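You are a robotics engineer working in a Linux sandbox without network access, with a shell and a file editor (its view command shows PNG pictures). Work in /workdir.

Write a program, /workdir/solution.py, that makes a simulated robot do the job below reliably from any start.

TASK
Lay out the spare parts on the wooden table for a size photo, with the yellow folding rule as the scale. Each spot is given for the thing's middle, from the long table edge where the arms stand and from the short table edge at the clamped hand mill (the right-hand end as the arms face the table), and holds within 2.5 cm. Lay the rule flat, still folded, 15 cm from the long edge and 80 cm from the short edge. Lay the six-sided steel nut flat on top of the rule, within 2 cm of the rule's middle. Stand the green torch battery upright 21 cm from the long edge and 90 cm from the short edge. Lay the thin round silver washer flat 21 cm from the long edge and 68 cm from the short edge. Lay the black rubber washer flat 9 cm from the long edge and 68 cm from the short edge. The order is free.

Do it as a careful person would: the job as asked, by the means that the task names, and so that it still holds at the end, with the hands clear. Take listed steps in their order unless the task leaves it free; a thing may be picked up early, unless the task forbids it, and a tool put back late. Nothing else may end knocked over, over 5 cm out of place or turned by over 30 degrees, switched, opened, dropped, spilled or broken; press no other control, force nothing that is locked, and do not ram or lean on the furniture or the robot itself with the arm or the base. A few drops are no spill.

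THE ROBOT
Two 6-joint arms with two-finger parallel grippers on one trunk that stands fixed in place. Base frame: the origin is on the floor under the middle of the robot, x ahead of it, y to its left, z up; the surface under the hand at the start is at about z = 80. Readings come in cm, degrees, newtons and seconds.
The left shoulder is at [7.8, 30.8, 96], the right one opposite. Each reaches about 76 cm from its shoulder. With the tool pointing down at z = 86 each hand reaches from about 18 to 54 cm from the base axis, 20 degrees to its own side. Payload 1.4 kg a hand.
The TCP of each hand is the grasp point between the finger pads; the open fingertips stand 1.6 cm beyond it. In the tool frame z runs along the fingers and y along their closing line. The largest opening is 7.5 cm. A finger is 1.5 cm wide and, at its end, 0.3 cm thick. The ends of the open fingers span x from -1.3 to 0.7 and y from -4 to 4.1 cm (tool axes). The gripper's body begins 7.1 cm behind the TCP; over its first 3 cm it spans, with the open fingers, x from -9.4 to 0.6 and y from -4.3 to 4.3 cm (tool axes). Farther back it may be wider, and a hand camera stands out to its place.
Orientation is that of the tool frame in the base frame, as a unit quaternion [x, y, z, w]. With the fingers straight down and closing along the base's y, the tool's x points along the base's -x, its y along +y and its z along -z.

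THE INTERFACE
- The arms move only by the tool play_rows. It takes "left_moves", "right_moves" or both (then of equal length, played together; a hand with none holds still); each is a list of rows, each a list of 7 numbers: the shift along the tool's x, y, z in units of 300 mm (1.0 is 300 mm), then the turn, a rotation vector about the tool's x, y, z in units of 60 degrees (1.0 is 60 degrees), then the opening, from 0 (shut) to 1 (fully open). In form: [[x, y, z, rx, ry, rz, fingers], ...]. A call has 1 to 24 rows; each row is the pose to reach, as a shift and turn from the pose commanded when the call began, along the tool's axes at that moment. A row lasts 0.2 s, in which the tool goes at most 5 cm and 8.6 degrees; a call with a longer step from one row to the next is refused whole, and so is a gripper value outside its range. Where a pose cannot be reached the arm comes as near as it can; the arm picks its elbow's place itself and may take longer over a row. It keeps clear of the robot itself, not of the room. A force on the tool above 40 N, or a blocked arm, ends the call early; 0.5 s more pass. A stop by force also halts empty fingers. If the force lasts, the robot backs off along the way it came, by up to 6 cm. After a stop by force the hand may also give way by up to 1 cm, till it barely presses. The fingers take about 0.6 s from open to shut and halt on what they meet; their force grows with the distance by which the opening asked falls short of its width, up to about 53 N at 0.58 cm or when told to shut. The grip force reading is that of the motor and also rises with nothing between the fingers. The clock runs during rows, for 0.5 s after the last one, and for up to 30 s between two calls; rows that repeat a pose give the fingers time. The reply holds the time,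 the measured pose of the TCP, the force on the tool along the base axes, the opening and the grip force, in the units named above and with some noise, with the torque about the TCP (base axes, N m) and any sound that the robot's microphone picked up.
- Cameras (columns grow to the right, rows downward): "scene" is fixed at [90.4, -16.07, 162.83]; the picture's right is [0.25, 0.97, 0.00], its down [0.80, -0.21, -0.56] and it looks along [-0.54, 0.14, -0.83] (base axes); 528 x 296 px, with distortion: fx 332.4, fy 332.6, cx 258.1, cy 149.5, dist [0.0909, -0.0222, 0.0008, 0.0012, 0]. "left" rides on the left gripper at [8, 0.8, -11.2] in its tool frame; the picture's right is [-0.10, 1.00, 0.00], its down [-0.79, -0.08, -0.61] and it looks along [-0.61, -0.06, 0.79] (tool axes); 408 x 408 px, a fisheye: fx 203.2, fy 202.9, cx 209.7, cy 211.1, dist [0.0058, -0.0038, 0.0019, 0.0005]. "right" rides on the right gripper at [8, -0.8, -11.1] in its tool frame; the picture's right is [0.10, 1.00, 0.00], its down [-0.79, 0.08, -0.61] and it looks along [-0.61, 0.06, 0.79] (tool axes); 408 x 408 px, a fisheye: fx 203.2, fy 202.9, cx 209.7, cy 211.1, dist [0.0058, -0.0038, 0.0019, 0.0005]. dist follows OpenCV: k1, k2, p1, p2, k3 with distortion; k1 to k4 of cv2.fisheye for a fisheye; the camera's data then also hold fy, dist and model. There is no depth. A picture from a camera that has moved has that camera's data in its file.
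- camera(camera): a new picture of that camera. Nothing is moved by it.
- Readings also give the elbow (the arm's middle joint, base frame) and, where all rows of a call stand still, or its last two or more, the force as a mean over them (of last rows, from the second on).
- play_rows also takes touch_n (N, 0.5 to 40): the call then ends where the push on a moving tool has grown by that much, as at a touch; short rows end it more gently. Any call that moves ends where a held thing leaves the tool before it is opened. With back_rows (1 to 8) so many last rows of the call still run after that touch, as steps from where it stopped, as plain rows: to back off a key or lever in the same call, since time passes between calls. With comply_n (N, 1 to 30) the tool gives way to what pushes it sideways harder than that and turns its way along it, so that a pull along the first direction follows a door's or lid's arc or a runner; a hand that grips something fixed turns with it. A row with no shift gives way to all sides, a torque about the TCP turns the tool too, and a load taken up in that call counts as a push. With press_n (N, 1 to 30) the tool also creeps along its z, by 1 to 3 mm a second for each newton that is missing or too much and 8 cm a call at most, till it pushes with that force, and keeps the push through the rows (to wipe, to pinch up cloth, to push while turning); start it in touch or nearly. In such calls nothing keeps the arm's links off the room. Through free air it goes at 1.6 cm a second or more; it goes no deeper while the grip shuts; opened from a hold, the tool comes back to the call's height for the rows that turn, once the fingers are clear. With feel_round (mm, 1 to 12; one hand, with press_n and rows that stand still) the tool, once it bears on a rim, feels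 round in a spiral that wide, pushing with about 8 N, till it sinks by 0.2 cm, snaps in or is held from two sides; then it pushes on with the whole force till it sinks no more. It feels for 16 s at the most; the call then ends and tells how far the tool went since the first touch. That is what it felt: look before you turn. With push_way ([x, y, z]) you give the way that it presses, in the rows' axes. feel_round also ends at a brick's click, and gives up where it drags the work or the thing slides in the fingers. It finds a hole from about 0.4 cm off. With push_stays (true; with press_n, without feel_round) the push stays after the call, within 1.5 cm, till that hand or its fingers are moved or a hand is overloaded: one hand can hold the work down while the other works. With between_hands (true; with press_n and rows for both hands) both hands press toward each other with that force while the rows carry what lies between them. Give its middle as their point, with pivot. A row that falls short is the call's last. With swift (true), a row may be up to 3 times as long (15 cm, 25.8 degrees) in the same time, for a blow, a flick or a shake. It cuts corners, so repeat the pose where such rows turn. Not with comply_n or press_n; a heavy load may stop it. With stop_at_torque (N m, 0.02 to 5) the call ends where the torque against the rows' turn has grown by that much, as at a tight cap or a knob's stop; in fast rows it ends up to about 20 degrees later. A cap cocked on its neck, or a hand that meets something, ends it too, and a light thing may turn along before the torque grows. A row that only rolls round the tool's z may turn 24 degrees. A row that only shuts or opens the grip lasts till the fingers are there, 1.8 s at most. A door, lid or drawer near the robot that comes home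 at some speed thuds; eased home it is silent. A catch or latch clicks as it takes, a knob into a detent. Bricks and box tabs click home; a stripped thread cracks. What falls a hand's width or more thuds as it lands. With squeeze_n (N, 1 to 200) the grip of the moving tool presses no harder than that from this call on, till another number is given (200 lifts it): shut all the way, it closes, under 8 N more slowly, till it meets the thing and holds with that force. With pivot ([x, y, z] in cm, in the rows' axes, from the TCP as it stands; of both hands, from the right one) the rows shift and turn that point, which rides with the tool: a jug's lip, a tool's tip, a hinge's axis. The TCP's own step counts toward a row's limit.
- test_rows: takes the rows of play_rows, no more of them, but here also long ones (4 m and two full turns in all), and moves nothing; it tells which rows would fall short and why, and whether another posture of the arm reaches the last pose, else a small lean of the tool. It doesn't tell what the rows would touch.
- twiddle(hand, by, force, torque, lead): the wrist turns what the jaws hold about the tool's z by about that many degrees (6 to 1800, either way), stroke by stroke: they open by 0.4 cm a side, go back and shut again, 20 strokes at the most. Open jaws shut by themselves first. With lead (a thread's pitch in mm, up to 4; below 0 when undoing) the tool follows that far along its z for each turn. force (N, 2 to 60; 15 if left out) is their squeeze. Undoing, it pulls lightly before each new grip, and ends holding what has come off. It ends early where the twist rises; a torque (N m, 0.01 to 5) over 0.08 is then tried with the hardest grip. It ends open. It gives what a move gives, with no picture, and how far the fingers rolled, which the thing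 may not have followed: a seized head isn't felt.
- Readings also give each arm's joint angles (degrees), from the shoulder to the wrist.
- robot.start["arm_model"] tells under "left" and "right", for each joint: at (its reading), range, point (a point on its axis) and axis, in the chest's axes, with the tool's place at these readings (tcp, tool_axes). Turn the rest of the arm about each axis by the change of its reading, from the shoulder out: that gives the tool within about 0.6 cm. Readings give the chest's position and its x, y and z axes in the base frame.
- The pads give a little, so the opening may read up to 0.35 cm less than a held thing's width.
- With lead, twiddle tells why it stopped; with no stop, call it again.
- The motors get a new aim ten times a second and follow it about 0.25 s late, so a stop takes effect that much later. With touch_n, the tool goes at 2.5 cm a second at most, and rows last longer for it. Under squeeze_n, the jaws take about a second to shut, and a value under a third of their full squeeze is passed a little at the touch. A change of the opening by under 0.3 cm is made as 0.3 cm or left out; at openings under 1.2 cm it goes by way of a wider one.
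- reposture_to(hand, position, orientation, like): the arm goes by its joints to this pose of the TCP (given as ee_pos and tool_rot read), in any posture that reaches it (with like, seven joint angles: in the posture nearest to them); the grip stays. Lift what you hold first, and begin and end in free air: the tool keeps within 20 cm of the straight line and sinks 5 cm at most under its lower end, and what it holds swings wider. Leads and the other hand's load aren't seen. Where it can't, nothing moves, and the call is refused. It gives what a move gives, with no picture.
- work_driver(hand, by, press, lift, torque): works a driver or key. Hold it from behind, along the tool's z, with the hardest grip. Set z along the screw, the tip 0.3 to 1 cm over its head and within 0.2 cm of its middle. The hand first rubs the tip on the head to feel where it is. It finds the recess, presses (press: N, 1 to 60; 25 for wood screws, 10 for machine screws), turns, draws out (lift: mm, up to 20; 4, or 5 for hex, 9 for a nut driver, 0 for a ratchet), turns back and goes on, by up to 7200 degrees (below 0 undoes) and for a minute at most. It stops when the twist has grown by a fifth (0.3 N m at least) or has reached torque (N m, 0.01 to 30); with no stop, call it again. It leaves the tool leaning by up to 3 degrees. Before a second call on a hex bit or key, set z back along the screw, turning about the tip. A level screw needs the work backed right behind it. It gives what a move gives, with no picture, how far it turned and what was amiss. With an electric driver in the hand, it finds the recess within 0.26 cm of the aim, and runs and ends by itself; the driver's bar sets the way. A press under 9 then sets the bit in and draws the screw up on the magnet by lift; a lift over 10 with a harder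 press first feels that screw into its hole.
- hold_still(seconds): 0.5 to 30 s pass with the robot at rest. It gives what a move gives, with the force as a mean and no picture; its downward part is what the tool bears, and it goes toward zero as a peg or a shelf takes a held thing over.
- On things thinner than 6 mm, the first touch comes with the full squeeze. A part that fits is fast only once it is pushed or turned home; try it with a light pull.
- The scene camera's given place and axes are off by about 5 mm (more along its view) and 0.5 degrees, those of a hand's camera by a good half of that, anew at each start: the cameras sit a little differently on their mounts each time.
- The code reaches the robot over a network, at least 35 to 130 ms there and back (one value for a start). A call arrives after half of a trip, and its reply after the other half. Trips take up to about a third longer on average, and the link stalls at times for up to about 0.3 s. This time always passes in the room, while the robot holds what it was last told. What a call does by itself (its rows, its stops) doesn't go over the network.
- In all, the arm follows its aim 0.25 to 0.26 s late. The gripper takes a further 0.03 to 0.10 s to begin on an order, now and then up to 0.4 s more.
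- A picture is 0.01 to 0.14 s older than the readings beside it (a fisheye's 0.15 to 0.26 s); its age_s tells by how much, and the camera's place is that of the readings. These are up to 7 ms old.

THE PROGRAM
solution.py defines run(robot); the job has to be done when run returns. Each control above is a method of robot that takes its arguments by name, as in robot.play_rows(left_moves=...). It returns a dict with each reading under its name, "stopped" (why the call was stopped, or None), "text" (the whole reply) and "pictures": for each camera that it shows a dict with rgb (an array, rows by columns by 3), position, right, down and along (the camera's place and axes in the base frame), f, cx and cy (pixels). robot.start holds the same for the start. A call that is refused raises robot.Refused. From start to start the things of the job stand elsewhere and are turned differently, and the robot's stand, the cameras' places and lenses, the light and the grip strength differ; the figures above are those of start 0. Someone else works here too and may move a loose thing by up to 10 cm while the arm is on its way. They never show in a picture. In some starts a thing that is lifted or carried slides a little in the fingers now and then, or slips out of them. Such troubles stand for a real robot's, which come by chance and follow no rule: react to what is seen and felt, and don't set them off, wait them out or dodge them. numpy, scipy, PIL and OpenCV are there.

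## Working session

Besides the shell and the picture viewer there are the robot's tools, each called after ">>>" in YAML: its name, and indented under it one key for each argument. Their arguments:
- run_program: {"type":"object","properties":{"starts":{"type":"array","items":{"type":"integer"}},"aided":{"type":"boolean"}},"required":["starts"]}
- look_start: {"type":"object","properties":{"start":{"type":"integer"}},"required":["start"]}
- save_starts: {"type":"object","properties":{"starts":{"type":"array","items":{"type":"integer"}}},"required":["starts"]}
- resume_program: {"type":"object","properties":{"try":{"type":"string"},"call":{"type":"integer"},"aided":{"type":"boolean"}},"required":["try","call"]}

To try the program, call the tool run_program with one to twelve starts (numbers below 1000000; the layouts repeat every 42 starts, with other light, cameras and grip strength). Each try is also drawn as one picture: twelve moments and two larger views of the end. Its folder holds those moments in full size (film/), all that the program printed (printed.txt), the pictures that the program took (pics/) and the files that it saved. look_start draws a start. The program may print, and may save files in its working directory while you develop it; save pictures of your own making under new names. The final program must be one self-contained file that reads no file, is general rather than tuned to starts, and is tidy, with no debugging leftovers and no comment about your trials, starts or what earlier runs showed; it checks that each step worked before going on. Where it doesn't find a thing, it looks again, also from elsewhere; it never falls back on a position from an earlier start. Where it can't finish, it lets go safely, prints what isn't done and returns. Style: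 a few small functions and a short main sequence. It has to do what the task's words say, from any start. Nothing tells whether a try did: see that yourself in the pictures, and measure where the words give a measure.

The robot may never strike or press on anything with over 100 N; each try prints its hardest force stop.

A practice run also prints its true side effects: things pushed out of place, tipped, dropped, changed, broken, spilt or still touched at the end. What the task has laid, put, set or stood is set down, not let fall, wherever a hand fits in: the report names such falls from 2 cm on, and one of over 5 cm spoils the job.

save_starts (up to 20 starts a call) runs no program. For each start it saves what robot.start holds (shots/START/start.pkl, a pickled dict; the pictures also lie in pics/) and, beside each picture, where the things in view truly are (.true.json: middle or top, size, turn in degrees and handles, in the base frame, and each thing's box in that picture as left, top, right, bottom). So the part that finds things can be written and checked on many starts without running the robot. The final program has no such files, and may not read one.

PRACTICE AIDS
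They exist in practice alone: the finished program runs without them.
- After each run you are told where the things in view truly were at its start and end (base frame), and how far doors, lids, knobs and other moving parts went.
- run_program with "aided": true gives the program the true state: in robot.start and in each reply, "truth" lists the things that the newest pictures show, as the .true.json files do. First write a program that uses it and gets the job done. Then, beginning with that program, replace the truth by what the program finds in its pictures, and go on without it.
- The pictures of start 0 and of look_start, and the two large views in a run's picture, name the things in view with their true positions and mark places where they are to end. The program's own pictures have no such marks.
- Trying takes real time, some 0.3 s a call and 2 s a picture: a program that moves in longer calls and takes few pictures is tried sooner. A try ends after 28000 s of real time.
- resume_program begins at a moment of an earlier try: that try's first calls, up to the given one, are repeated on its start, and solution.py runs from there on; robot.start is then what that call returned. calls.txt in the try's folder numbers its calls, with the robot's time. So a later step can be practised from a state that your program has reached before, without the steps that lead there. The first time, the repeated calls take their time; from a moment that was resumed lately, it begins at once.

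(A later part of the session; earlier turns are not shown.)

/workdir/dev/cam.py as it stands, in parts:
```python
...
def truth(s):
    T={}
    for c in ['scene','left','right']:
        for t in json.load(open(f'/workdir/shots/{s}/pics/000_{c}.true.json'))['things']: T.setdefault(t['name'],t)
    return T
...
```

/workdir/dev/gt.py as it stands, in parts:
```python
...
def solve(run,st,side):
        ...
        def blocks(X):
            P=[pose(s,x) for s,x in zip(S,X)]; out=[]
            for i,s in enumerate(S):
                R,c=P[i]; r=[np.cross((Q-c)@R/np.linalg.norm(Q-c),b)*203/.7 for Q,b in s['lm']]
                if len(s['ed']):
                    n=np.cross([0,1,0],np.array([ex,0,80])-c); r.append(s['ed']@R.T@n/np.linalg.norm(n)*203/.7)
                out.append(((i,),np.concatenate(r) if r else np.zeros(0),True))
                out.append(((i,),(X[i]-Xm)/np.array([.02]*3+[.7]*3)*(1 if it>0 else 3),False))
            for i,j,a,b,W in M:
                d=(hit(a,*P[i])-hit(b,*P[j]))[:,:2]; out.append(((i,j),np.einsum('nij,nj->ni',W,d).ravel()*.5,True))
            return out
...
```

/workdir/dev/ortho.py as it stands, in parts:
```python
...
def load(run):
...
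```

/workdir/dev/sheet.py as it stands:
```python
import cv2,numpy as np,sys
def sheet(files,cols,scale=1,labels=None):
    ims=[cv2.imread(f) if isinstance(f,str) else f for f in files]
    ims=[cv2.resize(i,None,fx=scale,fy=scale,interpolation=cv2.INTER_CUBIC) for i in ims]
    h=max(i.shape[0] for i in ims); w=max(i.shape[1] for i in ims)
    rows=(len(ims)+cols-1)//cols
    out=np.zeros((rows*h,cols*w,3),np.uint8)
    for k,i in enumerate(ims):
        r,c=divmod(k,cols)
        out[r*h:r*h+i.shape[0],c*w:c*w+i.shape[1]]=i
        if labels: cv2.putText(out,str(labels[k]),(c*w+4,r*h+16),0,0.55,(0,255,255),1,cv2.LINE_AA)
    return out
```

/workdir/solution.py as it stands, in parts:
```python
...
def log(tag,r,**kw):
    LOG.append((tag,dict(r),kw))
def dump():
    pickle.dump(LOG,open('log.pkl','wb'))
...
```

```bash
cd /workdir; mkdir -p src; cat > src/10_geom.py <<'E'
"""Lays out a rule, a nut, a battery and two washers on the table for a size photo.

The hand cameras do all the seeing. A survey of the table first calibrates both arms (from
the table's edge, the wood grain and the fingertips) and measures the two edges. Each thing
is then looked at closely, pinched, carried low, set down and checked. Units: cm, degrees.
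"""
from dataclasses import dataclass
from itertools import combinations

import cv2
import numpy as np
from scipy import ndimage
from scipy.optimize import least_squares, minimize
from scipy.spatial.transform import Rotation

TOP = 80.0                              # height of the table top
UP = np.array([0.0, 0.0, 1.0])
JOINTS = [0, 1, 3, 4, 5, 6]             # the six real joints among the seven readings
TIP_CORNER = np.array([0.62, 0.2, 1.6])  # a finger's near corner: tool x, y past the pad, z


# ---------------------------------------------------------------- geometry

def rot(vector):
    """Rotation matrix of a rotation vector in degrees."""
    return cv2.Rodrigues(np.radians(np.asarray(vector, float)))[0]


def rot_vector(matrix):
    return Rotation.from_matrix(matrix).as_rotvec(degrees=True)


def tool_axes(yaw, lean):
    """Fingers down, turned by yaw, their tips leaning outward by lean."""
    return rot([0, 0, yaw]) @ rot([0, -lean, 0]) @ np.diag([-1.0, 1.0, -1.0])


def heading(yaw):
    return np.array([np.cos(np.radians(yaw)), np.sin(np.radians(yaw))])


def wrap(angle, period):
    return (angle + period / 2) % period - period / 2


def chain(axes, points, angles):
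    """Rigid motions (R, t) of the links when the joints turn by these angles."""
    R, t, links = np.eye(3), np.zeros(3), []
    for axis, point, angle in zip(axes, points, angles):
        Q = rot(axis * angle)
        R, t = R @ Q, t + R @ (point - Q @ point)
        links.append((R, t))
    return links


class View:
    """A hand camera's picture. R and c are its best known pose, R0 and c0 the pose as read."""

    def __init__(self, picture, arm):
        self.rgb, self.side, self.opening = picture["rgb"], arm.side, arm.opening
        self.focal = np.array([picture["f"], picture["fy"]])
        self.middle = np.array([picture["cx"], picture["cy"]])
        self.dist = np.r_[np.asarray(picture["dist"])[::-1], 1.0]
        axes = np.array([picture["right"], picture["down"], picture["along"]]).T
        self.R0, self.c0 = Rotation.from_matrix(axes).as_matrix(), np.array(picture["position"])
        self.R, self.c = self.R0, self.c0
        self.tcp0, self.tool0 = arm.read_pos, arm.read_rot
        self.joints = arm.kinematics(arm.angles)[2:]

    def pixels(self, local):
        """Pixels of points in the camera's own axes."""
        r = np.hypot(local[..., 0], local[..., 1]) + 1e-9
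        angle = np.arctan2(r, local[..., 2])
        scale = angle * np.polyval(self.dist, angle ** 2) / r
        return local[..., :2] * scale[..., None] * self.focal + self.middle

    def rays(self, pixels):
        """Unit rays, in the camera's own axes, through pixels."""
        xy = (pixels - self.middle) / self.focal
        r = np.linalg.norm(xy, axis=-1, keepdims=True) + 1e-9
        angle = r
        for _ in range(4):
            angle = r / np.polyval(self.dist, angle ** 2)
        return np.concatenate([xy * np.sin(angle) / r, np.cos(angle)], -1)

    def local(self, points):
        return (np.asarray(points, float) - self.c) @ self.R

    def project(self, points):
        return self.pixels(self.local(points))

    def plan(self, image, xs, ys, z=TOP):
        """The image as seen from straight above: rows along x, columns along y."""
        x, y = np.meshgrid(xs, ys, indexing="ij")
        uv = self.project(np.dstack([x, y, np.full_like(x, z)])).astype(np.float32)
        return cv2.remap(image, uv[..., 0], uv[..., 1], cv2.INTER_LINEAR)


def on_table(rays, origins, z=TOP):
    """Where rays (base axes) meet a level plane, as x and y."""
    return (origins + rays * ((z - origins[..., 2]) / rays[..., 2])[..., None])[..., :2]

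E
cat > src/20_calib.py <<'E'

# ---------------------------------------------------------------- calibration

# An arm's error: six joint offsets, a shift, and the camera's turn and shift on its mount.
ERROR_SPREAD = np.array([1.5, .5, .5, 4, 3, 3, 3, 3, 3, .4, .4, .4, .3, .3, .3])
VIEW_SPREAD = np.array([.2, .2, .2, .07, .07, .07])     # what that leaves in a single picture
GRAIN_CELL = 0.2


def arm_motion(error, joints):
    """Rigid motion from the hand as read to the hand as it truly is."""
    R, t = chain(*joints, error[:6])[-1]
    return R, t + error[6:9]


def camera_pose(view, error, extra=np.zeros(6)):
    R, t = arm_motion(error, view.joints)
    return (rot(extra[:3]) @ R @ view.R0 @ rot(error[9:12]),
            R @ (view.c0 + view.tool0 @ error[12:15]) + t + extra[3:])


def wood_mask(rgb):
    r, g, b = np.moveaxis(cv2.GaussianBlur(rgb, (0, 0), 0.8).astype(np.float32) + 4, 2, 0)
    red, yellow = np.log(r / g), np.log(g / b)
    return (red > .12) & (red < .6) & (yellow > .08) & (yellow < 1.9 * red) & (r > 70)


def fingertip_rays(view):
    """(ray, place in the tool frame) of each fingertip that stands out against the table."""
    found, zoom, half = [], 4, 16
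    for sign in (-1, 1):
        corner = (TIP_CORNER + [0, view.opening / 2, 0]) * [1, sign, 1]
        u, v = view.pixels((view.tcp0 + view.tool0 @ corner - view.c0) @ view.R0)
        crop = np.array([[1 / zoom, 0, u - half], [0, 1 / zoom, v - half]])
        red = cv2.warpAffine(view.rgb[..., 0], crop, (2 * half * zoom,) * 2,
                             flags=cv2.INTER_CUBIC | cv2.WARP_INVERSE_MAP).astype(float)
        dark, bright = np.percentile(red, [2, 50])
        labels = ndimage.label(red < (dark + bright) / 2)[0]
        stems = labels[-1][labels[-1] > 0]
        if bright > dark + 60 and len(stems):
            cells = np.argwhere(labels == np.bincount(stems).argmax())
            row, col = cells[cells[:, 0] <= cells[0, 0] + 1].mean(0)
            if row > zoom:
                found.append((view.rays(crop @ [col, row, 1]), corner))
    return found


def edge_points(view, axis, across, along):
    """Points where the table top begins, on scan lines that run along +x (axis 0) or +y (1)."""
    image = np.dstack([view.rgb[..., 0], wood_mask(view.rgb), view.rgb.max(2) > 12])
    grids = (across, along) if axis == 0 else (along, across)
    lines = np.moveaxis(view.plan(image.astype(np.float32), *grids), axis, 1)
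    step, points = across[1] - across[0], []
    near = int(0.7 / step)
    for line, place in zip(lines, along):
        slope = ndimage.gaussian_filter1d(line[:, 0], 0.15 / step, order=1)
        wood = np.roll(ndimage.uniform_filter1d(line[:, 1], near), -near)
        seen = ndimage.minimum_filter1d(line[:, 2], 2 * near)
        score = (slope * (wood > .8) * (seen > .9))[near:-2 * near]
        i = near + score.argmax()
        if score.max() > 25 * step and slope[i] >= max(slope[i - 1], slope[i + 1]):
            a, b, c = slope[i - 1:i + 2]
            at = across[i] + step * (a - c) / (2 * (a - 2 * b + c) - 1e-9)
            points.append([at, place, TOP] if axis == 0 else [place, at, TOP])
    return np.array(points).reshape(-1, 3)


def straight(points, axis, band=0.6):
    """The largest share of the points that lie on one line, nearly square to the axis."""
    best = np.zeros(len(points), bool)
    for a, b in combinations(points, 2):
        slope = (b - a)[axis] / (b - a)[1 - axis]
        near = abs((points - a)[:, axis] - slope * (points - a)[:, 1 - axis]) < band / 2
        if abs(slope) < 0.2 and near.sum() > best.sum():
            best = near
    return points[best]


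def grain(view, xs, ys):
    """The wood's fine pattern seen from above, and where it is seen sharply enough."""
    wood = cv2.erode(wood_mask(view.rgb).astype(np.float32), np.ones((9, 9)))
    shade = view.plan(np.log(view.rgb.astype(np.float32).mean(2) + 10), xs, ys)
    height = view.c[2] - TOP
    far = (xs[:, None] - view.c[0]) ** 2 + (ys - view.c[1]) ** 2 + height ** 2
    good = np.float32((view.plan(wood, xs, ys) > .99) & (far < 0.4 * height * view.focal[0]))
    fine, coarse = (cv2.GaussianBlur(shade * good, (0, 0), s)
                    / (cv2.GaussianBlur(good, (0, 0), s) + 1e-4) for s in (0.8, 3))
    return np.clip(fine - coarse, -.03, .03) * good, good


def match_grain(first, second, reach):
    """(cell in the first, cell in the second, weight matrix) of the patches that agree."""
    (a, good_a), (b, good_b), r, h, w = first, second, int(reach / GRAIN_CELL), 12, 20
    for i in range(h + r, a.shape[0] - h - r, 18):
        for j in range(w + r, a.shape[1] - w - r, 30):
            patch = np.s_[i - h:i + h, j - w:j + w]
            if min(good_a[patch].mean(), good_b[patch].mean()) < .85:
                continue
            fit = cv2.matchTemplate(b[i - h - r:i + h + r, j - w - r:j + w + r], a[patch],
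                                    cv2.TM_CCOEFF_NORMED)
            u, v = np.unravel_index(fit.argmax(), fit.shape)
            if fit[u, v] < .5 or min(u, v) == 0 or max(u, v) == 2 * r:
                continue
            k = fit[u - 1:u + 2, v - 1:v + 2]
            twist = (k[0, 2] + k[2, 0] - k[0, 0] - k[2, 2]) / 4
            bend = np.array([[2 * k[1, 1] - k[0, 1] - k[2, 1], twist],
                             [twist, 2 * k[1, 1] - k[1, 0] - k[1, 2]]])
            if np.linalg.eigvalsh(bend)[0] > 1e-3:
                rest = np.linalg.solve(bend, [k[2, 1] - k[0, 1], k[1, 2] - k[1, 0]]) / 2
                yield ((i, j), rest + [i + u - r, j + v - r],
                       np.linalg.cholesky(bend / (1.02 - k[1, 1])).T * 5 / GRAIN_CELL)


class Calibration:
    """Both arms' errors and the table's long edge, fitted to a set of pictures."""

    def __init__(self):
        self.error = {"left": np.zeros(15), "right": np.zeros(15)}
        self.edge_x, self.views, self.matched = None, [], {}

    def correct(self, view):
        view.R, view.c = camera_pose(view, self.error[view.side])
        return view

    def fit(self, views):
        self.views = [self.correct(view) for view in views]
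        self.solve(self.edge_rays(4.5), [])
        for reach in (1.6, 0.8, 0.6):
            self.solve(self.edge_rays(reach + 1.2), self.grain_rays(reach))

    def edge_rays(self, reach):
        found = []
        for i, view in enumerate(self.views):
            points = edge_points(view, 0, self.edge_x + np.arange(-reach, reach + .7, .05),
                                 view.c[1] + np.arange(-30, 31, 3.0))
            points = straight(points, 0)
            if len(points) >= 6:
                found += [(i, ray / np.linalg.norm(ray)) for ray in view.local(points)]
        return found

    def grain_rays(self, reach):
        xs = self.edge_x + np.arange(1.0, 33, GRAIN_CELL)
        ys = np.arange(-65.0, 60, GRAIN_CELL)
        grains, found = [grain(view, xs, ys) for view in self.views], []
        for i, j in combinations(range(len(self.views)), 2):
            for *cells, weight in match_grain(grains[i], grains[j], reach):
                a, b = (np.r_[np.multiply(cell, GRAIN_CELL) + [xs[0], ys[0]], TOP] for cell in cells)
                found.append((i, j, self.views[i].local(a), self.views[j].local(b), weight))
        self.matched = {side: sum(self.views[m[0]].side == self.views[m[1]].side == side
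                                  for m in found) for side in self.error}
        return found

    def solve(self, edges, matches):
        views = self.views
        tips = [(view, ray, corner) for view in views for ray, corner in fingertip_rays(view)]
        edges, matches = ([np.array(column) for column in zip(*rows)] for rows in (edges, matches))

        def unpack(x):
            error = {"left": x[:15], "right": x[15:30]}
            poses = [camera_pose(view, error[view.side], extra)
                     for view, extra in zip(views, x[31:].reshape(-1, 6))]
            return error, np.array([p[0] for p in poses]), np.array([p[1] for p in poses])

        def residuals(x):
            error, R, c = unpack(x)
            seen = [np.zeros(0)]
            if edges:
                i, ray = edges
                normal = np.cross([0, 1, 0], [x[30], 0, TOP] - c[i])
                seen.append(np.einsum("nij,nj,ni->n", R[i], ray, normal)
                            / np.linalg.norm(normal, axis=1) / 0.003)
            if matches:
                i, j, ray_i, ray_j, weight = matches
                gap = (on_table(np.einsum("nij,nj->ni", R[i], ray_i), c[i])
                       - on_table(np.einsum("nij,nj->ni", R[j], ray_j), c[j]))
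                seen.append(np.einsum("nij,nj->ni", weight, gap).ravel())
            turns = {side: rot(e[9:12]) for side, e in error.items()}
            for view, ray, corner in tips:
                tip = view.tcp0 - view.c0 + view.tool0 @ (corner - error[view.side][12:15])
                tip = tip @ view.R0 @ turns[view.side]
                seen.append((tip / np.linalg.norm(tip) - ray) / 0.003)
            seen = np.concatenate(seen)
            moved = [place - view.c0 + (turn @ view.R0.T - np.eye(3)) @ (view.tcp0 - view.c0)
                     for view, turn, place in zip(views, R, c)]
            return np.r_[np.sign(seen) * 2 * np.sqrt(np.log1p((seen / 2) ** 2)),
                         x[:30] / np.tile(ERROR_SPREAD, 2), np.ravel(moved) / 2,
                         (x[31:].reshape(-1, 6) / VIEW_SPREAD).ravel()]

        start = np.r_[self.error["left"], self.error["right"], self.edge_x, np.zeros(6 * len(views))]
        x = least_squares(residuals, start, max_nfev=25, ftol=1e-3).x
        self.error, R, c = unpack(x)
        self.edge_x = x[30]
        for view, turn, place in zip(views, R, c):
            view.R, view.c = turn, place

E
cat > src/30_arm.py <<'E'

# ---------------------------------------------------------------- arms

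class Arm:
    """One arm. Poses given and returned are true poses, as far as the calibration knows."""

    def __init__(self, robot, side, calibration):
        self.robot, self.side, self.calibration = robot, side, calibration
        model = robot.start["arm_model"][side]
        chest, axes = np.array(robot.start["chest position"]), np.array(robot.start["chest axes"])
        self.rest, self.limits = np.array(model["at"])[JOINTS], np.array(model["range"])[JOINTS]
        self.points = np.array(model["point"])[JOINTS] @ axes + chest
        self.axes = np.array(model["axis"])[JOINTS] @ axes
        self.axes /= np.linalg.norm(self.axes, axis=1, keepdims=True)
        self.rest_pos = np.array(model["tcp"]) @ axes + chest
        self.rest_rot = Rotation.from_matrix((np.array(model["tool_axes"]) @ axes).T).as_matrix()
        self.base = self.points[0, :2]
        self.read(robot.start)
        self.aim_pos, self.aim_rot, self.fingers = self.read_pos, self.read_rot, 1.0

    def read(self, reply):
        self.read_pos = np.array(reply[f"{self.side}_ee_pos"])
        self.read_rot = Rotation.from_quat(reply[f"{self.side}_tool_rot"]).as_matrix()
        self.angles = np.array(reply[f"{self.side}_joint angles"])[JOINTS]
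        self.opening = reply[f"{self.side}_opening"]

    def kinematics(self, angles):
        """Tool position and axes, and the joints' axes and points, at these joint angles."""
        links = chain(self.axes, self.points, angles - self.rest)
        R, t = links[-1]
        return (R @ self.rest_pos + t, R @ self.rest_rot,
                np.array([R @ a for (R, _), a in zip(links, self.axes)]),
                np.array([R @ p + t for (R, t), p in zip(links, self.points)]))

    def solve(self, pos, axes):
        """Joint readings at which the tool truly has this pose, or None if there are none."""
        error = self.calibration.error[self.side]
        angles = np.array([0.0, 35, 70, 60, 90, 0])
        for _ in range(40):
            at, turn, joint_axes, points = self.kinematics(angles + error[:6])
            miss = np.r_[pos - error[6:9] - at, 20 * np.radians(rot_vector(axes @ turn.T))]
            if np.linalg.norm(miss) < 0.01:
                return angles
            jacobian = np.r_[np.cross(joint_axes, at - points).T, 20 * joint_axes.T]
            step = np.degrees(np.linalg.solve(jacobian.T @ jacobian + np.eye(6), jacobian.T @ miss))
            angles = np.clip(angles + step * min(1, 25 / abs(step).max()), *self.limits.T)
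        return None

    def reaches(self, pos, axes):
        """True if the pose is reached with the elbow bent and room left in every joint."""
        angles = self.solve(np.asarray(pos, float), axes)
        return (angles is not None and angles[2] > 36
                and (angles > self.limits[:, 0] + 2).all() and (angles < self.limits[:, 1] - 2).all())

    def pose(self):
        R, t = arm_motion(self.calibration.error[self.side], self.kinematics(self.angles)[2:])
        return R @ self.read_pos + t, R @ self.read_rot

    def move(self, pos, axes, opening=None, speed=15.0, settle=0, **options):
        """Aims at a pose along a straight line; returns why it was stopped, or None."""
        angles = self.solve(np.asarray(pos, float), axes)
        if angles is None:
            raise Trouble(f"the {self.side} hand can't reach {np.round(pos, 1)}")
        goal_pos, goal_rot = self.kinematics(angles)[:2]
        if opening is not None:
            self.fingers = float(np.clip(opening / 7.5, 0, 1))
        shift = self.aim_rot.T @ (goal_pos - self.aim_pos)
        turn = rot_vector(self.aim_rot.T @ goal_rot)
        count = np.ceil(max(np.linalg.norm(shift) / (0.2 * speed), np.linalg.norm(turn) / 7, 1))
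        count = min(int(count), 24 - settle)
        shares = np.minimum(np.arange(1, count + settle + 1) / count, 1)
        rows = [[*map(float, np.r_[s * shift / 30, s * turn / 60]), self.fingers] for s in shares]
        reply = self.robot.play_rows(**{f"{self.side}_moves": rows}, **options)
        self.read(reply)
        self.aim_pos, self.aim_rot = ((self.read_pos, self.read_rot) if reply["stopped"]
                                      else (goal_pos, goal_rot))
        return reply["stopped"]

    def look(self):
        picture = self.robot.camera(camera=self.side)["pictures"][self.side]
        return self.calibration.correct(View(picture, self))

    def bearing(self, xy):
        return np.degrees(np.arctan2(*(np.asarray(xy)[:2] - self.base)[::-1]))


class Trouble(Exception):
    """A step that didn't work out."""

E
cat > dev/hooks.py <<'E'

import pickle as _pk, traceback as _tb
class Rec:
    def __init__(s,robot):
        s._r=robot; s.start=robot.start; s.Refused=robot.Refused; s.log=[('start',{},dict(robot.start))]
    def __getattr__(s,n):
        f=getattr(s._r,n)
        def g(**kw):
            r=f(**kw); s.log.append((n,kw,dict(r))); return r
        return g
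_NOTES=open('notes.txt','w')
def note(*a):
    print(*a,file=_NOTES,flush=True)
np.set_printoptions(suppress=True,precision=2,linewidth=200)
_run=run
def run(robot):
    rec=Rec(robot)
    try: _run(rec)
    finally: _pk.dump(rec.log,open('log.pkl','wb'))
E
cat > dev/exp3.py <<'E'
SURVEY = {"right": [(3, -48, 100, -35, 0), (9, -36, 94, 0, 10), (18, -28, 92, 5, 25), (15, -12, 94, 30, 20), (5, -8, 98, -10, 5),(3, -24, 91, 20, 0)],
          "left": [(9, 34, 96, 5, 10), (18, 24, 94, -10, 25), (12, 8, 93, -35, 15), (5, 18, 98, 15, 0)]}
def run(robot):
    cal=Calibration(); arms={s:Arm(robot,s,cal) for s in ('left','right')}
    views=[View(robot.start['pictures'][s],a) for s,a in arms.items()]
    ex=[]
    for v in views:
        P=straight(edge_points(v,0,np.arange(20,52,.05),v.c[1]+np.arange(-24,25,3.)),0); ex.append(np.median(P[:,0])); note(len(P),ex)
    cal.edge_x=np.mean(ex)
    for side in ['right','left']:
        a=arms[side]
        for k,(dx,y,z,yaw,lean) in enumerate(SURVEY[side]):
            p=np.array([cal.edge_x+dx,y,z]); R=tool_axes(yaw,lean)
            while not a.reaches(p,R): p[0]-=1
            a.move(p,R,opening=[1.5,7.5,3][k%3],speed=22,settle=1); views.append(a.look())
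        a.move([27,-32 if side=='right' else 36,100],tool_axes(0,0),speed=22)
    cal.fit(views); note(cal.error,cal.edge_x,cal.matched)
E
cat src/10_geom.py src/20_calib.py src/30_arm.py dev/exp3.py dev/hooks.py > solution.py
cat > dev/lib.py <<'E'
import glob,pickle,types,sys,os
import numpy as np
def core():
    m=types.ModuleType('core'); sys.modules['core']=m
    src=''.join(open(f).read() for f in sorted(glob.glob('/workdir/src/*.py')))
    open('/tmp/core.py','w').write(src)
    m.note=lambda *a:None
    exec(compile(src,'/tmp/core.py','exec'),m.__dict__); return m
np.set_printoptions(suppress=True,precision=2,linewidth=200)
class Fake:
    def __init__(s,start): s.start=start
E
cd dev; cat > t_cal.py <<'E'
from lib import *; import time
C=core()
for run in ['004_start0','004_start4','004_start8']:
  for trial in range(2):
    cal=C.Calibration(); V={}; G={}
    for side in ['right','left']:
        st,S=pickle.load(open(f'gt_{run}_{side}.pkl','rb')); arm=C.Arm(Fake(st),side,cal); V[side]=[]; G[side]=S
        for s in S: arm.read(s['r']); V[side].append(C.View(s['pic'],arm))
    cal.edge_x=31.; t=time.time()
    cal.fit([V['right'][0]]+V['right'][1+7*trial:7+7*trial]+[V['left'][0]]+V['left'][1+4*trial:5+4*trial])
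    print(run,'t',round(time.time()-t),cal.edge_x.round(2),cal.matched)
    for side in V:
        E=np.array([np.r_[C.rot_vector(cal.correct(v).R@s['R'].T),v.c-s['c']-[cal.edge_x-30,0,0]] for v,s in zip(V[side],G[side]) if s['sd'][:3].max()<.006])
        print('  ',side,'mean',E.mean(0),'sd',E.std(0),cal.error[side][3:6],cal.error[side][12:])
E
python3 t_cal.py
```

```text
004_start0 t 19 30.0 {'left': 91, 'right': 370}
   right mean [ 0.02  0.11 -0.03  0.   -0.43  0.13] sd [0.11 0.13 0.15 0.11 0.12 0.05] [-3.89 -0.2  -1.43] [-0.01  0.16  0.28]
   left mean [-0.15  0.18 -0.01  0.05 -0.28  0.74] sd [0.14 0.14 0.11 0.15 0.23 0.08] [ 0.35  1.68 -0.09] [-0.3   0.27  0.45]
004_start0 t 27 30.04 {'left': 79, 'right': 220}
   right mean [ 0.08 -0.04 -0.01  0.05 -0.38  0.15] sd [0.13 0.13 0.15 0.08 0.11 0.05] [-3.67 -0.23 -1.78] [0.   0.13 0.24]
   left mean [-0.07 -0.01  0.03  0.02 -0.13  0.73] sd [0.17 0.14 0.11 0.14 0.26 0.09] [ 0.19  1.7  -0.15] [-0.23  0.27  0.38]
004_start4 t 25 30.19 {'left': 77, 'right': 331}
   right mean [-0.06  0.07 -0.01 -0.05 -0.33 -0.02] sd [0.24 0.17 0.21 0.09 0.07 0.07] [-3.73 -2.49  2.26] [-0.11  0.27  0.29]
   left mean [-0.47  0.18 -0.1   0.02 -0.3   0.14] sd [0.26 0.24 0.09 0.08 0.04 0.22] [ 0.3  -2.03  3.15] [ 0.13 -0.11 -0.1 ]
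004_start4 t 23 30.17 {'left': 89, 'right': 171}
   right mean [-0.01  0.08 -0.02  0.02 -0.24 -0.04] sd [0.24 0.17 0.2  0.07 0.07 0.06] [-3.44 -2.64  1.94] [-0.09  0.27  0.26]
   left mean [-0.44  0.22 -0.01  0.04 -0.17  0.05] sd [0.25 0.25 0.09 0.09 0.05 0.22] [ 0.35 -2.07  3.18] [ 0.12 -0.11 -0.13]
004_start8 t 23 30.39 {'left': 91, 'right': 277}
   right mean [-0.03 -0.01 -0.02 -0.04  0.49  0.03] sd [0.16 0.22 0.15 0.12 0.09 0.1 ] [4.25 0.57 2.54] [ 0.66 -0.16 -0.17]
   left mean [-0.43  0.16 -0.08  0.02 -0.37  0.22] sd [0.18 0.21 0.09 0.08 0.06 0.13] [ 2.03 -1.7   1.43] [ 0.15 -0.08  0.02]
004_start8 t 28 30.3 {'left': 87, 'right': 172}
   right mean [-0.06  0.27  0.06  0.06 -0.16  0.02] sd [0.14 0.26 0.16 0.1  0.1  0.12] [4.52 0.32 1.95] [ 0.7 -0.1 -0.2]
   left mean [-0.31 -0.08 -0.04 -0.08  0.15  0.18] sd [0.23 0.19 0.08 0.08 0.08 0.13] [ 2.14 -1.56  1.43] [ 0.28 -0.08 -0.02]
```

```bash
cd /workdir; python3 - <<'E'
s=open('dev/exp3.py').read()
s+='''
    off=np.array([cal.edge_x-(T(robot.start)['work table']['centre'][0]-42.5),0])
    a=arms['right']; l=arms['left']
    def where(n):
        a.look(); t=T(robot.log[-1][2]).get(n); return t
    def tipz(a):
        p,R=a.pose(); return [round(float((p+R@[x,0,1.6])[2]-80),2) for x in (.62,-.88)]
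    def st(tag):
        r=[x for x in robot.log if x[0]=='play_rows'][-1][2]; p,R=a.pose()
        note(tag,p,'tips',tipz(a),'roll',round(float(np.degrees(R[2,1])),2),'F',r['right_wrist_force'],'op',r['right_opening'],r['right_finger_force'],r['stopped'])
    # side view
    a.move([38,-8,90],tool_axes(0,0),opening=3); l.move([37,8,92],tool_axes(-80,25),opening=7.5,settle=1); l.look()
    l.move([27,36,100],tool_axes(0,0),speed=22)
    for name,w,lean,depth,sq in [('steel washer',2.4,0,1.2,200),('steel washer',2.4,0,1.2,15),('steel washer',2.4,15,1.2,15),('steel washer',2.4,25,1.2,15),('tap washer',1.8,0,.8,10),('large nut',1.9,15,.6,20)]:
        t=where(name); c=np.array(t['centre'][:2])+off; R=tool_axes(a.bearing(c),lean)
        tip=np.array([.2 if lean else -.1,0,1.6]); low=np.array([.62,0,1.6])
        p=np.r_[c-(R@tip)[:2],80-(R@low)[2]]
        a.move(p+[0,0,6],R,opening=w+1.4); a.move(p+[0,0,2],R,settle=1); st('hover'); a.look()
        e=p-a.pose()[0]; e[2]=0
        for dz in [0.3,-.2,-.6,-depth]:
            a.move(p+e+[0,0,dz],R,speed=4); st(f'down {dz}')
        a.look()
        a.move(p+e+[0,0,-depth],R,opening=0,squeeze_n=sq,settle=2); st('shut'); note(where(name))
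        a.move(p+e+[0,0,2],R,speed=5,settle=1); st('lift'); note(where(name))
        a.move(p+e+[0,0,-.6],R,speed=4); st('set')
        a.move(p+e+[0,0,-.6],R,opening=w+1.2,settle=1); st('open')
        a.move(p+e+[0,0,8],R); note(where(name)); note()
def T(r): return {t['name']:t for t in r['truth']}
'''
open('dev/exp4.py','w').write(s)
E
cat src/10_geom.py src/20_calib.py src/30_arm.py dev/exp4.py dev/hooks.py > solution.py
```

```text
(no output)
```

>>> run_program:
  starts: [8]
  aided: true

```text
start 8: the program ran to its end; ended at 136 s after 128 calls; force stops 0; side effects: none; picture: runs/005_start8/film.png
truly, at the start (base frame, cm): folding rule middle [45.0, 13.0, 80.1], turned 150.0 degrees; work table middle [72.5, -3.0, 40.0], turned 90.0 degrees; large nut middle [46.0, -19.6, 80.4], turned 177.0 degrees; torch battery middle [42.7, 31.5, 83.0], turned -127.0 degrees; steel washer middle [41.1, -34.2, 80.1], turned -5.0 degrees; tap washer middle [37.5, -20.7, 80.2], turned 79.0 degrees; last rule leg middle [45.0, 13.0, 81.5], turned to 0.0 degrees (shut 0.0, open 180.0); striped table cloth middle [50.9, 64.8, 80.1], its own corners [[66.3, 56.7, 80.1], [66.1, 57.5, 80.3], [36.3, 57.2, 80.2], [36.2, 57.4, 80.1]], 54% lying open; fourth rule leg middle [45.0, 13.0, 81.2], turned to 0.0 degrees (shut 0.0, open 180.0); third rule leg middle [45.0, 13.0, 80.8], turned to -0.0 degrees (shut 0.0, open 180.0); second rule leg middle [45.0, 13.0, 80.5], turned to -0.0 degrees (shut 0.0, open 180.0); yellow dishcloth middle [63.3, 33.9, 81.9], its own corners [[59.0, 23.9, 80.1], [66.6, 33.8, 80.1], [62.3, 43.8, 80.1], [68.2, 32.0, 83.5]], 37% lying open; flat bread roll middle [68.9, -9.3, 82.3]; bread plate middle [69.0,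 -9.0, 80.9], turned 90.0 degrees
truly, at the end (base frame, cm): folding rule middle [45.0, 13.0, 80.1], turned 150.0 degrees; work table middle [72.5, -3.0, 40.0], turned 90.0 degrees; large nut middle [46.1, -20.1, 80.4], turned 178.0 degrees; torch battery middle [42.7, 31.5, 83.0], turned -127.0 degrees; steel washer middle [41.3, -35.7, 80.1], turned -9.0 degrees; tap washer middle [37.6, -21.3, 80.2], turned 89.0 degrees; half lime middle [67.0, -33.0, 80.9], turned 90.0 degrees; flat bread roll middle [68.9, -9.3, 82.3]; bread plate middle [69.0, -9.0, 80.9], turned 90.0 degrees; half lime middle [67.0, -38.0, 80.9], turned 90.0 degrees; last rule leg middle [45.0, 13.0, 81.5], turned to 0.0 degrees (shut 0.0, open 180.0); fourth rule leg middle [45.0, 13.0, 81.2], turned to 0.0 degrees (shut 0.0, open 180.0); third rule leg middle [45.0, 13.0, 80.8], turned to -0.0 degrees (shut 0.0, open 180.0); second rule leg middle [45.0, 13.0, 80.5], turned to -0.0 degrees (shut 0.0, open 180.0); spoon middle [65.0, -50.0, 80.3], turned -170.0 degrees; drinking glass middle [83.0, -21.4, 84.0], turned 90.0 degrees
truly, parts that move: last rule leg turns from 0 (shut) to 180 (open) degrees: 0 at the start, 0 to 0 on the way, 0 at the end; fourth rule leg turns from 0 (shut) to 180 (open) degrees: 0 at the start, 0 to 0 on the way, 0 at the end; third rule leg turns from 0 (shut) to 180 (open) degrees: -0 at the start, -0 to -0 on the way, -0 at the end; second rule leg turns from 0 (shut) to 180 (open) degrees: -0 at the start, -0 to -0 on the way, -0 at the end
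```

```bash
cd /workdir; sed -e "s/'size.*'yaw/'yaw/; s/'name': //" runs/005_start8/notes.txt | cut -c1-140 | grep -v 'down -0.2\|^open\|^set'; ls runs/005_start8/pics/*.png | xargs -n1 basename | tr '\n' ' '
```

```text
17 [np.float64(30.356558374940303)]
16 [np.float64(30.356558374940303), np.float64(31.53678484461338)]
{'left': array([-0.68,  0.63,  0.29,  1.67, -1.56,  1.36,  1.02, -0.06,  0.59, -0.2 ,  0.02, -0.27,  0.17, -0.06,  0.06]), 'right': array([ 
hover [ 41.59 -34.14  84.13] tips [2.52, 2.54] roll -0.01 F [0.6, 0.8, 1.8] op 3.85 0.1 None
down 0.3 [ 41.32 -34.14  82.36] tips [0.75, 0.77] roll -0.0 F [1.1, 0.6, 3.4] op 3.85 0.0 None
down -0.6 [ 41.26 -34.13  81.71] tips [0.1, 0.12] roll -0.01 F [-1.5, 0.4, 4.3] op 3.85 0.0 None
down -1.2 [ 41.26 -34.15  81.63] tips [0.02, 0.04] roll -0.13 F [-1.2, 1.6, 6.7] op 3.85 0.0 None
shut [ 41.33 -34.21  81.64] tips [0.03, 0.05] roll -0.22 F [0.6, 0.3, 7.5] op 2.13 57.4 None
{'steel washer', 'centre': [41.1, -34.4, 80.1], 'yaw': -7.0, 'tilt': 0, 'foot_top_z': [80.0, 80.2]}
lift [ 40.62 -34.05  82.93] tips [1.34, 1.31] roll -0.15 F [0.3, 0.8, -3.1] op 2.13 57.2 None
{'steel washer', 'centre': [40.4, -34.3, 81.2], 'yaw': -7.0, 'tilt': 2, 'foot_top_z': [81.0, 81.3]}
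{'steel washer', 'centre': [41.2, -34.5, 80.1], 'yaw': -7.0, 'tilt': 0, 'foot_top_z': [80.0, 80.2]}

hover [ 41.58 -34.33  84.04] tips [2.44, 2.46] roll 0.6 F [-0.7, 1.1, 1.8] op 3.85 0.1 None
down 0.3 [ 41.44 -34.4   82.36] tips [0.75, 0.77] roll 0.49 F [-1.5, 0.0, 1.7] op 3.85 0.1 None
down -0.6 [ 41.39 -34.45  81.72] tips [0.11, 0.13] roll 0.49 F [-0.3, 0.7, 3.9] op 3.85 0.0 None
down -1.2 [ 41.4  -34.43  81.67] tips [0.06, 0.08] roll 0.49 F [-1.1, 0.1, 7.6] op 3.85 0.1 None
shut [ 41.43 -34.67  81.62] tips [0.01, 0.03] roll -0.19 F [1.5, 0.5, 7.4] op 2.2 14.9 None
{'steel washer', 'centre': [41.2, -34.9, 80.1], 'yaw': -7.0, 'tilt': 0, 'foot_top_z': [80.0, 80.2]}
lift [ 40.87 -34.6   82.92] tips [1.34, 1.3] roll -0.24 F [0.0, 0.1, -2.3] op 2.2 15.2 None
{'steel washer', 'centre': [40.6, -34.9, 81.2], 'yaw': -7.0, 'tilt': 2, 'foot_top_z': [81.0, 81.3]}
{'steel washer', 'centre': [41.3, -35.0, 80.1], 'yaw': -7.0, 'tilt': 0, 'foot_top_z': [80.0, 80.2]}

hover [ 41.57 -34.98  84.1 ] tips [2.39, 2.79] roll -0.23 F [0.1, -0.1, 1.8] op 3.88 0.1 None
down 0.3 [ 41.43 -34.93  82.43] tips [0.72, 1.12] roll -0.23 F [-0.6, 1.5, 1.6] op 3.88 0.0 None
down -0.6 [ 41.38 -34.96  81.83] tips [0.13, 0.53] roll -0.23 F [-0.3, -0.2, 5.6] op 3.88 0.2 None
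down -1.2 [ 41.41 -34.89  81.76] tips [0.06, 0.46] roll -0.25 F [-0.7, 0.1, 10.3] op 3.88 0.0 None
shut [ 41.48 -35.02  81.79] tips [0.08, 0.49] roll -0.3 F [-2.9, 0.7, 8.8] op 2.2 14.2 None
{'steel washer', 'centre': [41.2, -35.3, 80.1], 'yaw': -8.0, 'tilt': 0, 'foot_top_z': [80.0, 80.2]}
lift [ 40.82 -34.9   83.07] tips [1.37, 1.73] roll -0.15 F [1.0, 0.0, -2.4] op 2.2 14.2 None
{'steel washer', 'centre': [40.5, -35.2, 81.2], 'yaw': -8.0, 'tilt': 2, 'foot_top_z': [81.0, 81.3]}
{'steel washer', 'centre': [41.2, -35.3, 80.1], 'yaw': -8.0, 'tilt': 0, 'foot_top_z': [80.0, 80.2]}

hover [ 41.23 -35.14  84.09] tips [2.38, 3.02] roll 0.14 F [0.3, -0.1, 0.8] op 3.88 0.2 None
down 0.3 [ 41.03 -35.17  82.38] tips [0.67, 1.32] roll 0.17 F [1.2, 1.1, 1.2] op 3.88 0.0 None
down -0.6 [ 40.98 -35.15  81.88] tips [0.16, 0.81] roll 0.14 F [-1.9, 0.3, 6.4] op 3.88 0.1 None
down -1.2 [ 40.98 -35.19  81.82] tips [0.11, 0.76] roll 0.14 F [-3.3, 3.2, 13.5] op 3.88 0.1 None
shut [ 41.58 -35.44  81.81] tips [0.1, 0.79] roll -0.27 F [-2.2, 0.8, 8.2] op 2.2 15.6 None
{'steel washer', 'centre': [41.7, -35.7, 80.1], 'yaw': -9.0, 'tilt': 0, 'foot_top_z': [80.0, 80.2]}
lift [ 40.44 -35.2   83.08] tips [1.37, 1.98] roll -0.22 F [-0.2, 1.0, -2.6] op 2.2 15.3 None
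{'steel washer', 'centre': [40.4, -35.5, 81.2], 'yaw': -9.0, 'tilt': 2, 'foot_top_z': [81.0, 81.3]}
{'steel washer', 'centre': [41.3, -35.7, 80.1], 'yaw': -9.0, 'tilt': 0, 'foot_top_z': [80.0, 80.2]}

hover [ 37.96 -20.74  84.03] tips [2.42, 2.44] roll -0.23 F [-0.5, -1.4, 1.7] op 3.29 0.0 None
down 0.3 [ 37.72 -20.79  82.34] tips [0.73, 0.75] roll -0.22 F [2.6, 0.4, 1.9] op 3.29 0.0 None
down -0.6 [ 37.71 -20.8   81.66] tips [0.05, 0.07] roll -0.21 F [-0.9, -1.5, 3.8] op 3.29 0.1 None
down -0.8 [ 37.71 -20.77  81.65] tips [0.04, 0.06] roll -0.22 F [0.1, -0.6, 5.1] op 3.29 0.1 None
shut [ 37.77 -20.7   81.64] tips [0.03, 0.05] roll 0.11 F [1.1, 0.1, 5.5] op 1.65 10.7 None
{'tap washer', 'centre': [37.6, -21.3, 80.2], 'yaw': 89.0, 'tilt': 0, 'foot_top_z': [80.0, 80.4]}
lift [ 37.14 -20.9   83.03] tips [1.44, 1.41] roll -0.01 F [0.2, -0.1, -1.9] op 1.65 11.8 None
{'tap washer', 'centre': [37.0, -21.5, 81.5], 'yaw': 89.0, 'tilt': 2, 'foot_top_z': [81.2, 81.7]}
{'tap washer', 'centre': [37.6, -21.3, 80.2], 'yaw': 89.0, 'tilt': 0, 'foot_top_z': [80.0, 80.4]}

hover [ 46.28 -19.49  84.3 ] tips [2.59, 2.99] roll -0.1 F [-0.9, 0.7, 1.8] op 3.33 0.1 None
down 0.3 [ 46.1  -19.61  82.57] tips [0.86, 1.27] roll -0.1 F [0.1, 1.1, 2.5] op 3.33 0.1 None
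down -0.6 [ 46.12 -19.61  81.79] tips [0.08, 0.49] roll -0.09 F [-0.2, 0.6, 4.0] op 3.33 0.1 None
down -0.6 [ 46.12 -19.61  81.8 ] tips [0.09, 0.5] roll -0.09 F [-1.2, 0.8, 3.2] op 3.33 0.1 None
shut [ 46.22 -19.71  81.78] tips [0.07, 0.49] roll -0.12 F [-2.0, -0.3, 3.3] op 1.78 16.2 None
{'large nut', 'centre': [46.2, -20.0, 80.4], 'yaw': 178.0, 'tilt': 0, 'foot_top_z': [80.0, 80.8]}
lift [ 45.39 -19.9   82.82] tips [1.12, 1.47] roll -0.09 F [-0.1, 0.4, -2.3] op 1.78 15.9 None
{'large nut', 'centre': [45.3, -20.3, 81.3], 'yaw': 178.0, 'tilt': 2, 'foot_top_z': [80.8, 81.7]}
{'large nut', 'centre': [46.1, -20.1, 80.4], 'yaw': 178.0, 'tilt': 0, 'foot_top_z': [80.0, 80.8]}

000_left.png 000_right.png 000_scene.png 002_right.png 004_right.png 007_right.png 009_right.png 011_right.png 014_right.png 017_left.png 019_left.png 022_left.png 024_left.png 029_left.png 032_right.png 035_right.png 041_right.png 043_right.png 046_right.png 050_right.png 051_right.png 055_right.png 060_right.png 063_right.png 065_right.png 070_right.png 071_right.png 074_right.png 080_right.png 083_right.png 085_right.png 090_right.png 091_right.png 094_right.png 100_right.png 102_right.png 105_right.png 109_right.png 110_right.png 114_right.png 119_right.png 122_right.png 124_right.png 128_right.png 129_right.png 133_right.png 138_right.png 141_right.png 143_right.png 147_right.png 
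```

```bash
cd /workdir/dev; python3 -c "
from sheet import *
d='../runs/005_start8/pics/'
f=['029_left','002_right','007_right','011_right','022_left','035_right','046_right','094_right','105_right','114_right','133_right','143_right']
cv2.imwrite('../v/a.png',sheet([d+x+'.png' for x in f],4,1,f))
"
```

```text
(no output)
```

View /workdir/v/a.png

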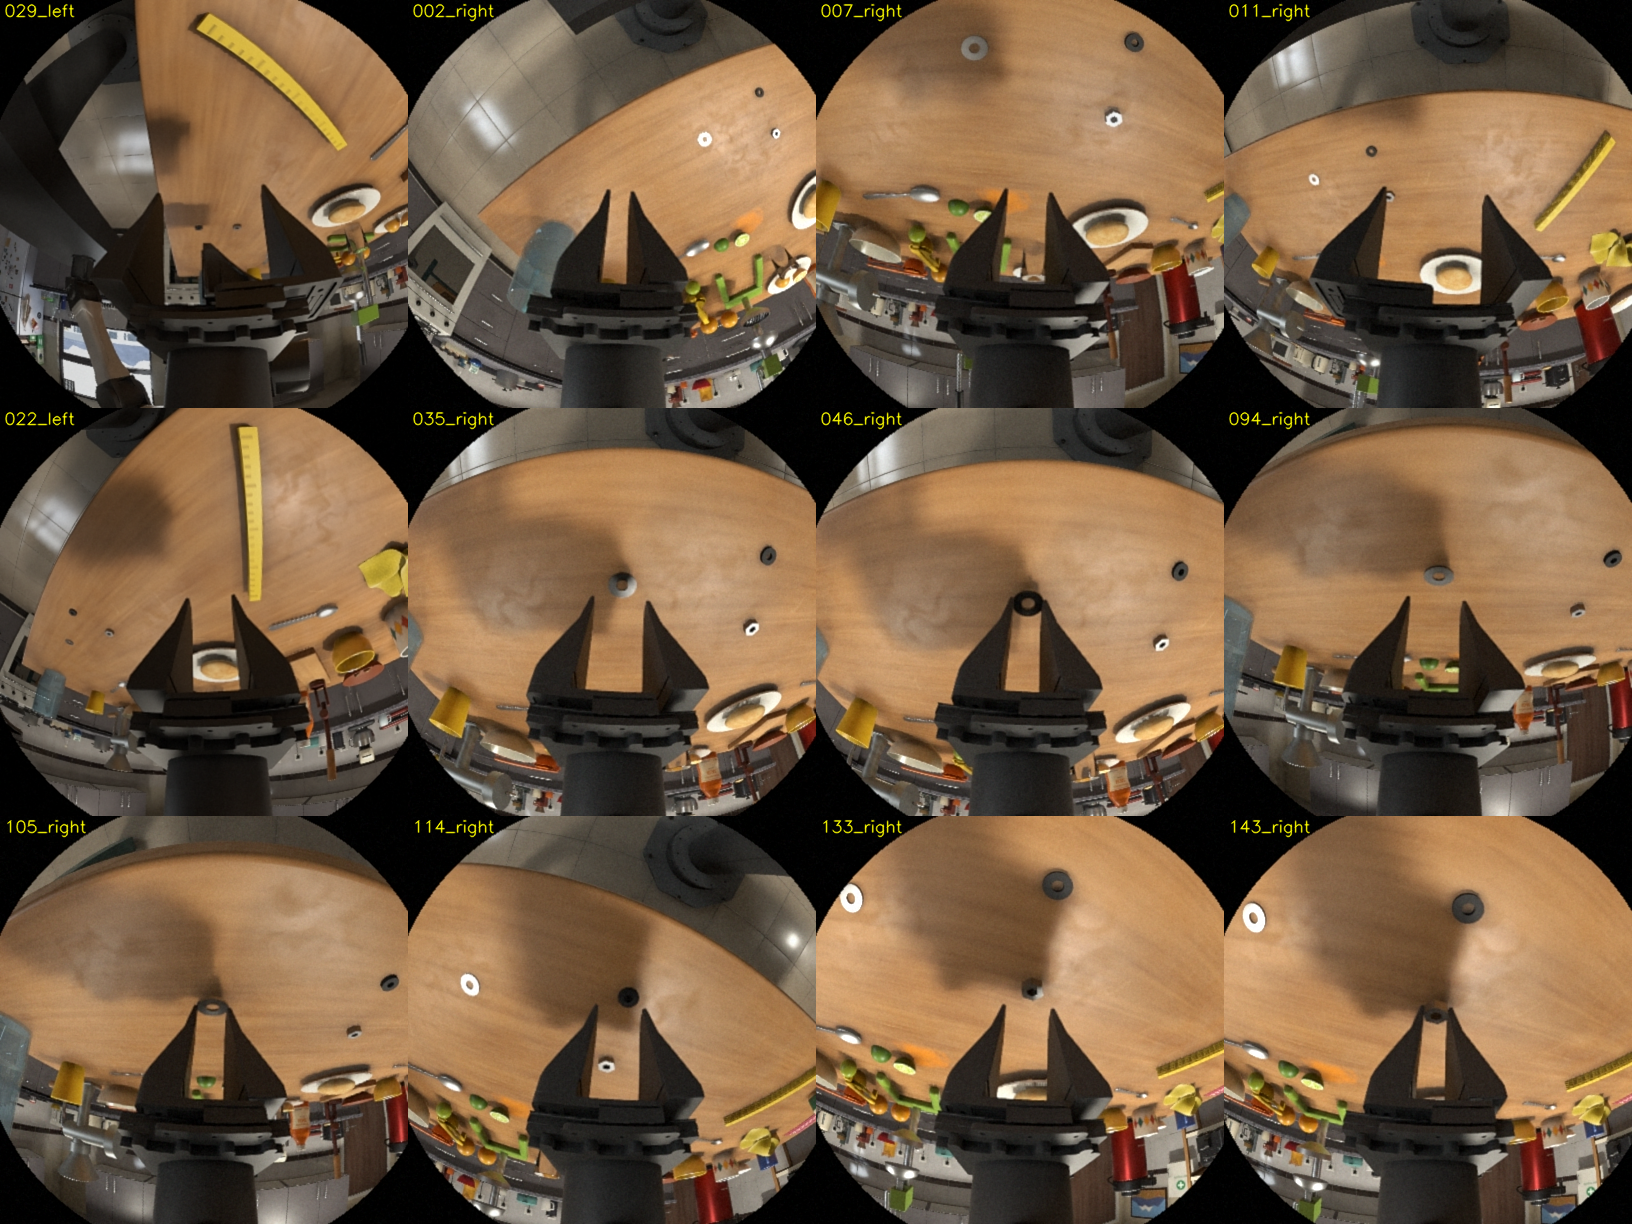

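```bash
cd /workdir/dev; cat >> lib.py <<'E'
def replay(C,run,refit=False):
    """views of a recorded run, calibrated (cached)"""
    log=pickle.load(open(f'/workdir/runs/{run}/log.pkl','rb')); st=log[0][2]
    cal=C.Calibration(); arms={s:C.Arm(Fake(st),s,cal) for s in ('left','right')}
    V=[C.View(st['pictures'][s],a) for s,a in arms.items()]
    for v in V: v.truth={t['name']:t for t in st.get('truth',[])}; v.call=0
    for i,(n,kw,r) in enumerate(log[1:],1):
        if n=='camera':
            s=kw['camera']
            if s=='scene': continue
            v=C.View(r['pictures'][s],arms[s]); v.truth={t['name']:t for t in r.get('truth',[])}; v.call=i; V.append(v)
        elif 'left_ee_pos' in r:
            for a in arms.values(): a.read(r)
    f=f'/workdir/runs/{run}/cal.pkl'
    if os.path.exists(f) and not refit: cal.error,cal.edge_x=pickle.load(open(f,'rb'))
    else:
        cal.edge_x=np.mean([np.median(C.straight(C.edge_points(v,0,np.arange(20,52,.05),v.c[1]+np.arange(-24,25,3.)),0)[:,0]) for v in V[:2]])
        cal.fit(V[:12]); pickle.dump((cal.error,cal.edge_x),open(f,'wb'))
    for v in V: cal.correct(v)
    return cal,V,log
def gtviews(C,run,side):
    st,S=pickle.load(open(f'/workdir/dev/gt_{run}_{side}.pkl','rb')); arm=C.Arm(Fake(st),side,C.Calibration()); V=[]
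    for s in S:
        arm.read(s['r']); v=C.View(s['pic'],arm); v.R,v.c=s['R'],s['c']; v.truth={t['name']:t for t in st['truth']}; V.append(v)
    return V
E
python3 - <<'E'
from lib import *; from sheet import *
C=core(); cal,V,log=replay(C,'005_start8')
ims=[]
def crop(v,c,z,w=2,res=.02):
    o=v.plan(v.rgb,c[0]+np.arange(-w,w,res),c[1]+np.arange(-w,w,res),z)[...,::-1].copy()
    for k in range(-3,4): cv2.line(o,(int((w+k*.5)/res),0),(int((w+k*.5)/res),8),(0,255,0))
    return o
for n,h in [('steel washer',.25),('tap washer',.4),('large nut',.8)]:
    W=[v for v in V if n in v.truth and v.truth[n]['centre'][2]<80.5]
    W.sort(key=lambda v:np.linalg.norm(v.c-v.truth[n]['centre']))
    for v in (W[::2]+W)[:8]: ims.append(crop(v,np.array(v.truth[n]['centre'])+[.1,.4,0],80+h))
for run in ['004_start0','004_start4']:
    G=gtviews(C,run,'right')
    for n,h in [('steel washer',.25),('tap washer',.4),('large nut',.8)]:
        W=[v for v in G if 15<v.project(v.truth[n]['centre'])[1]<185 and 20<v.project(v.truth[n]['centre'])[0]<390]; W.sort(key=lambda v:np.linalg.norm(v.c-v.truth[n]['centre']))
        for v in W[:3 if n!='tap washer' else 2]: ims.append(crop(v,v.truth[n]['centre'],80+h))
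cv2.imwrite('../v/a.png',sheet(ims,8))
E
```

```text
(no output)
```

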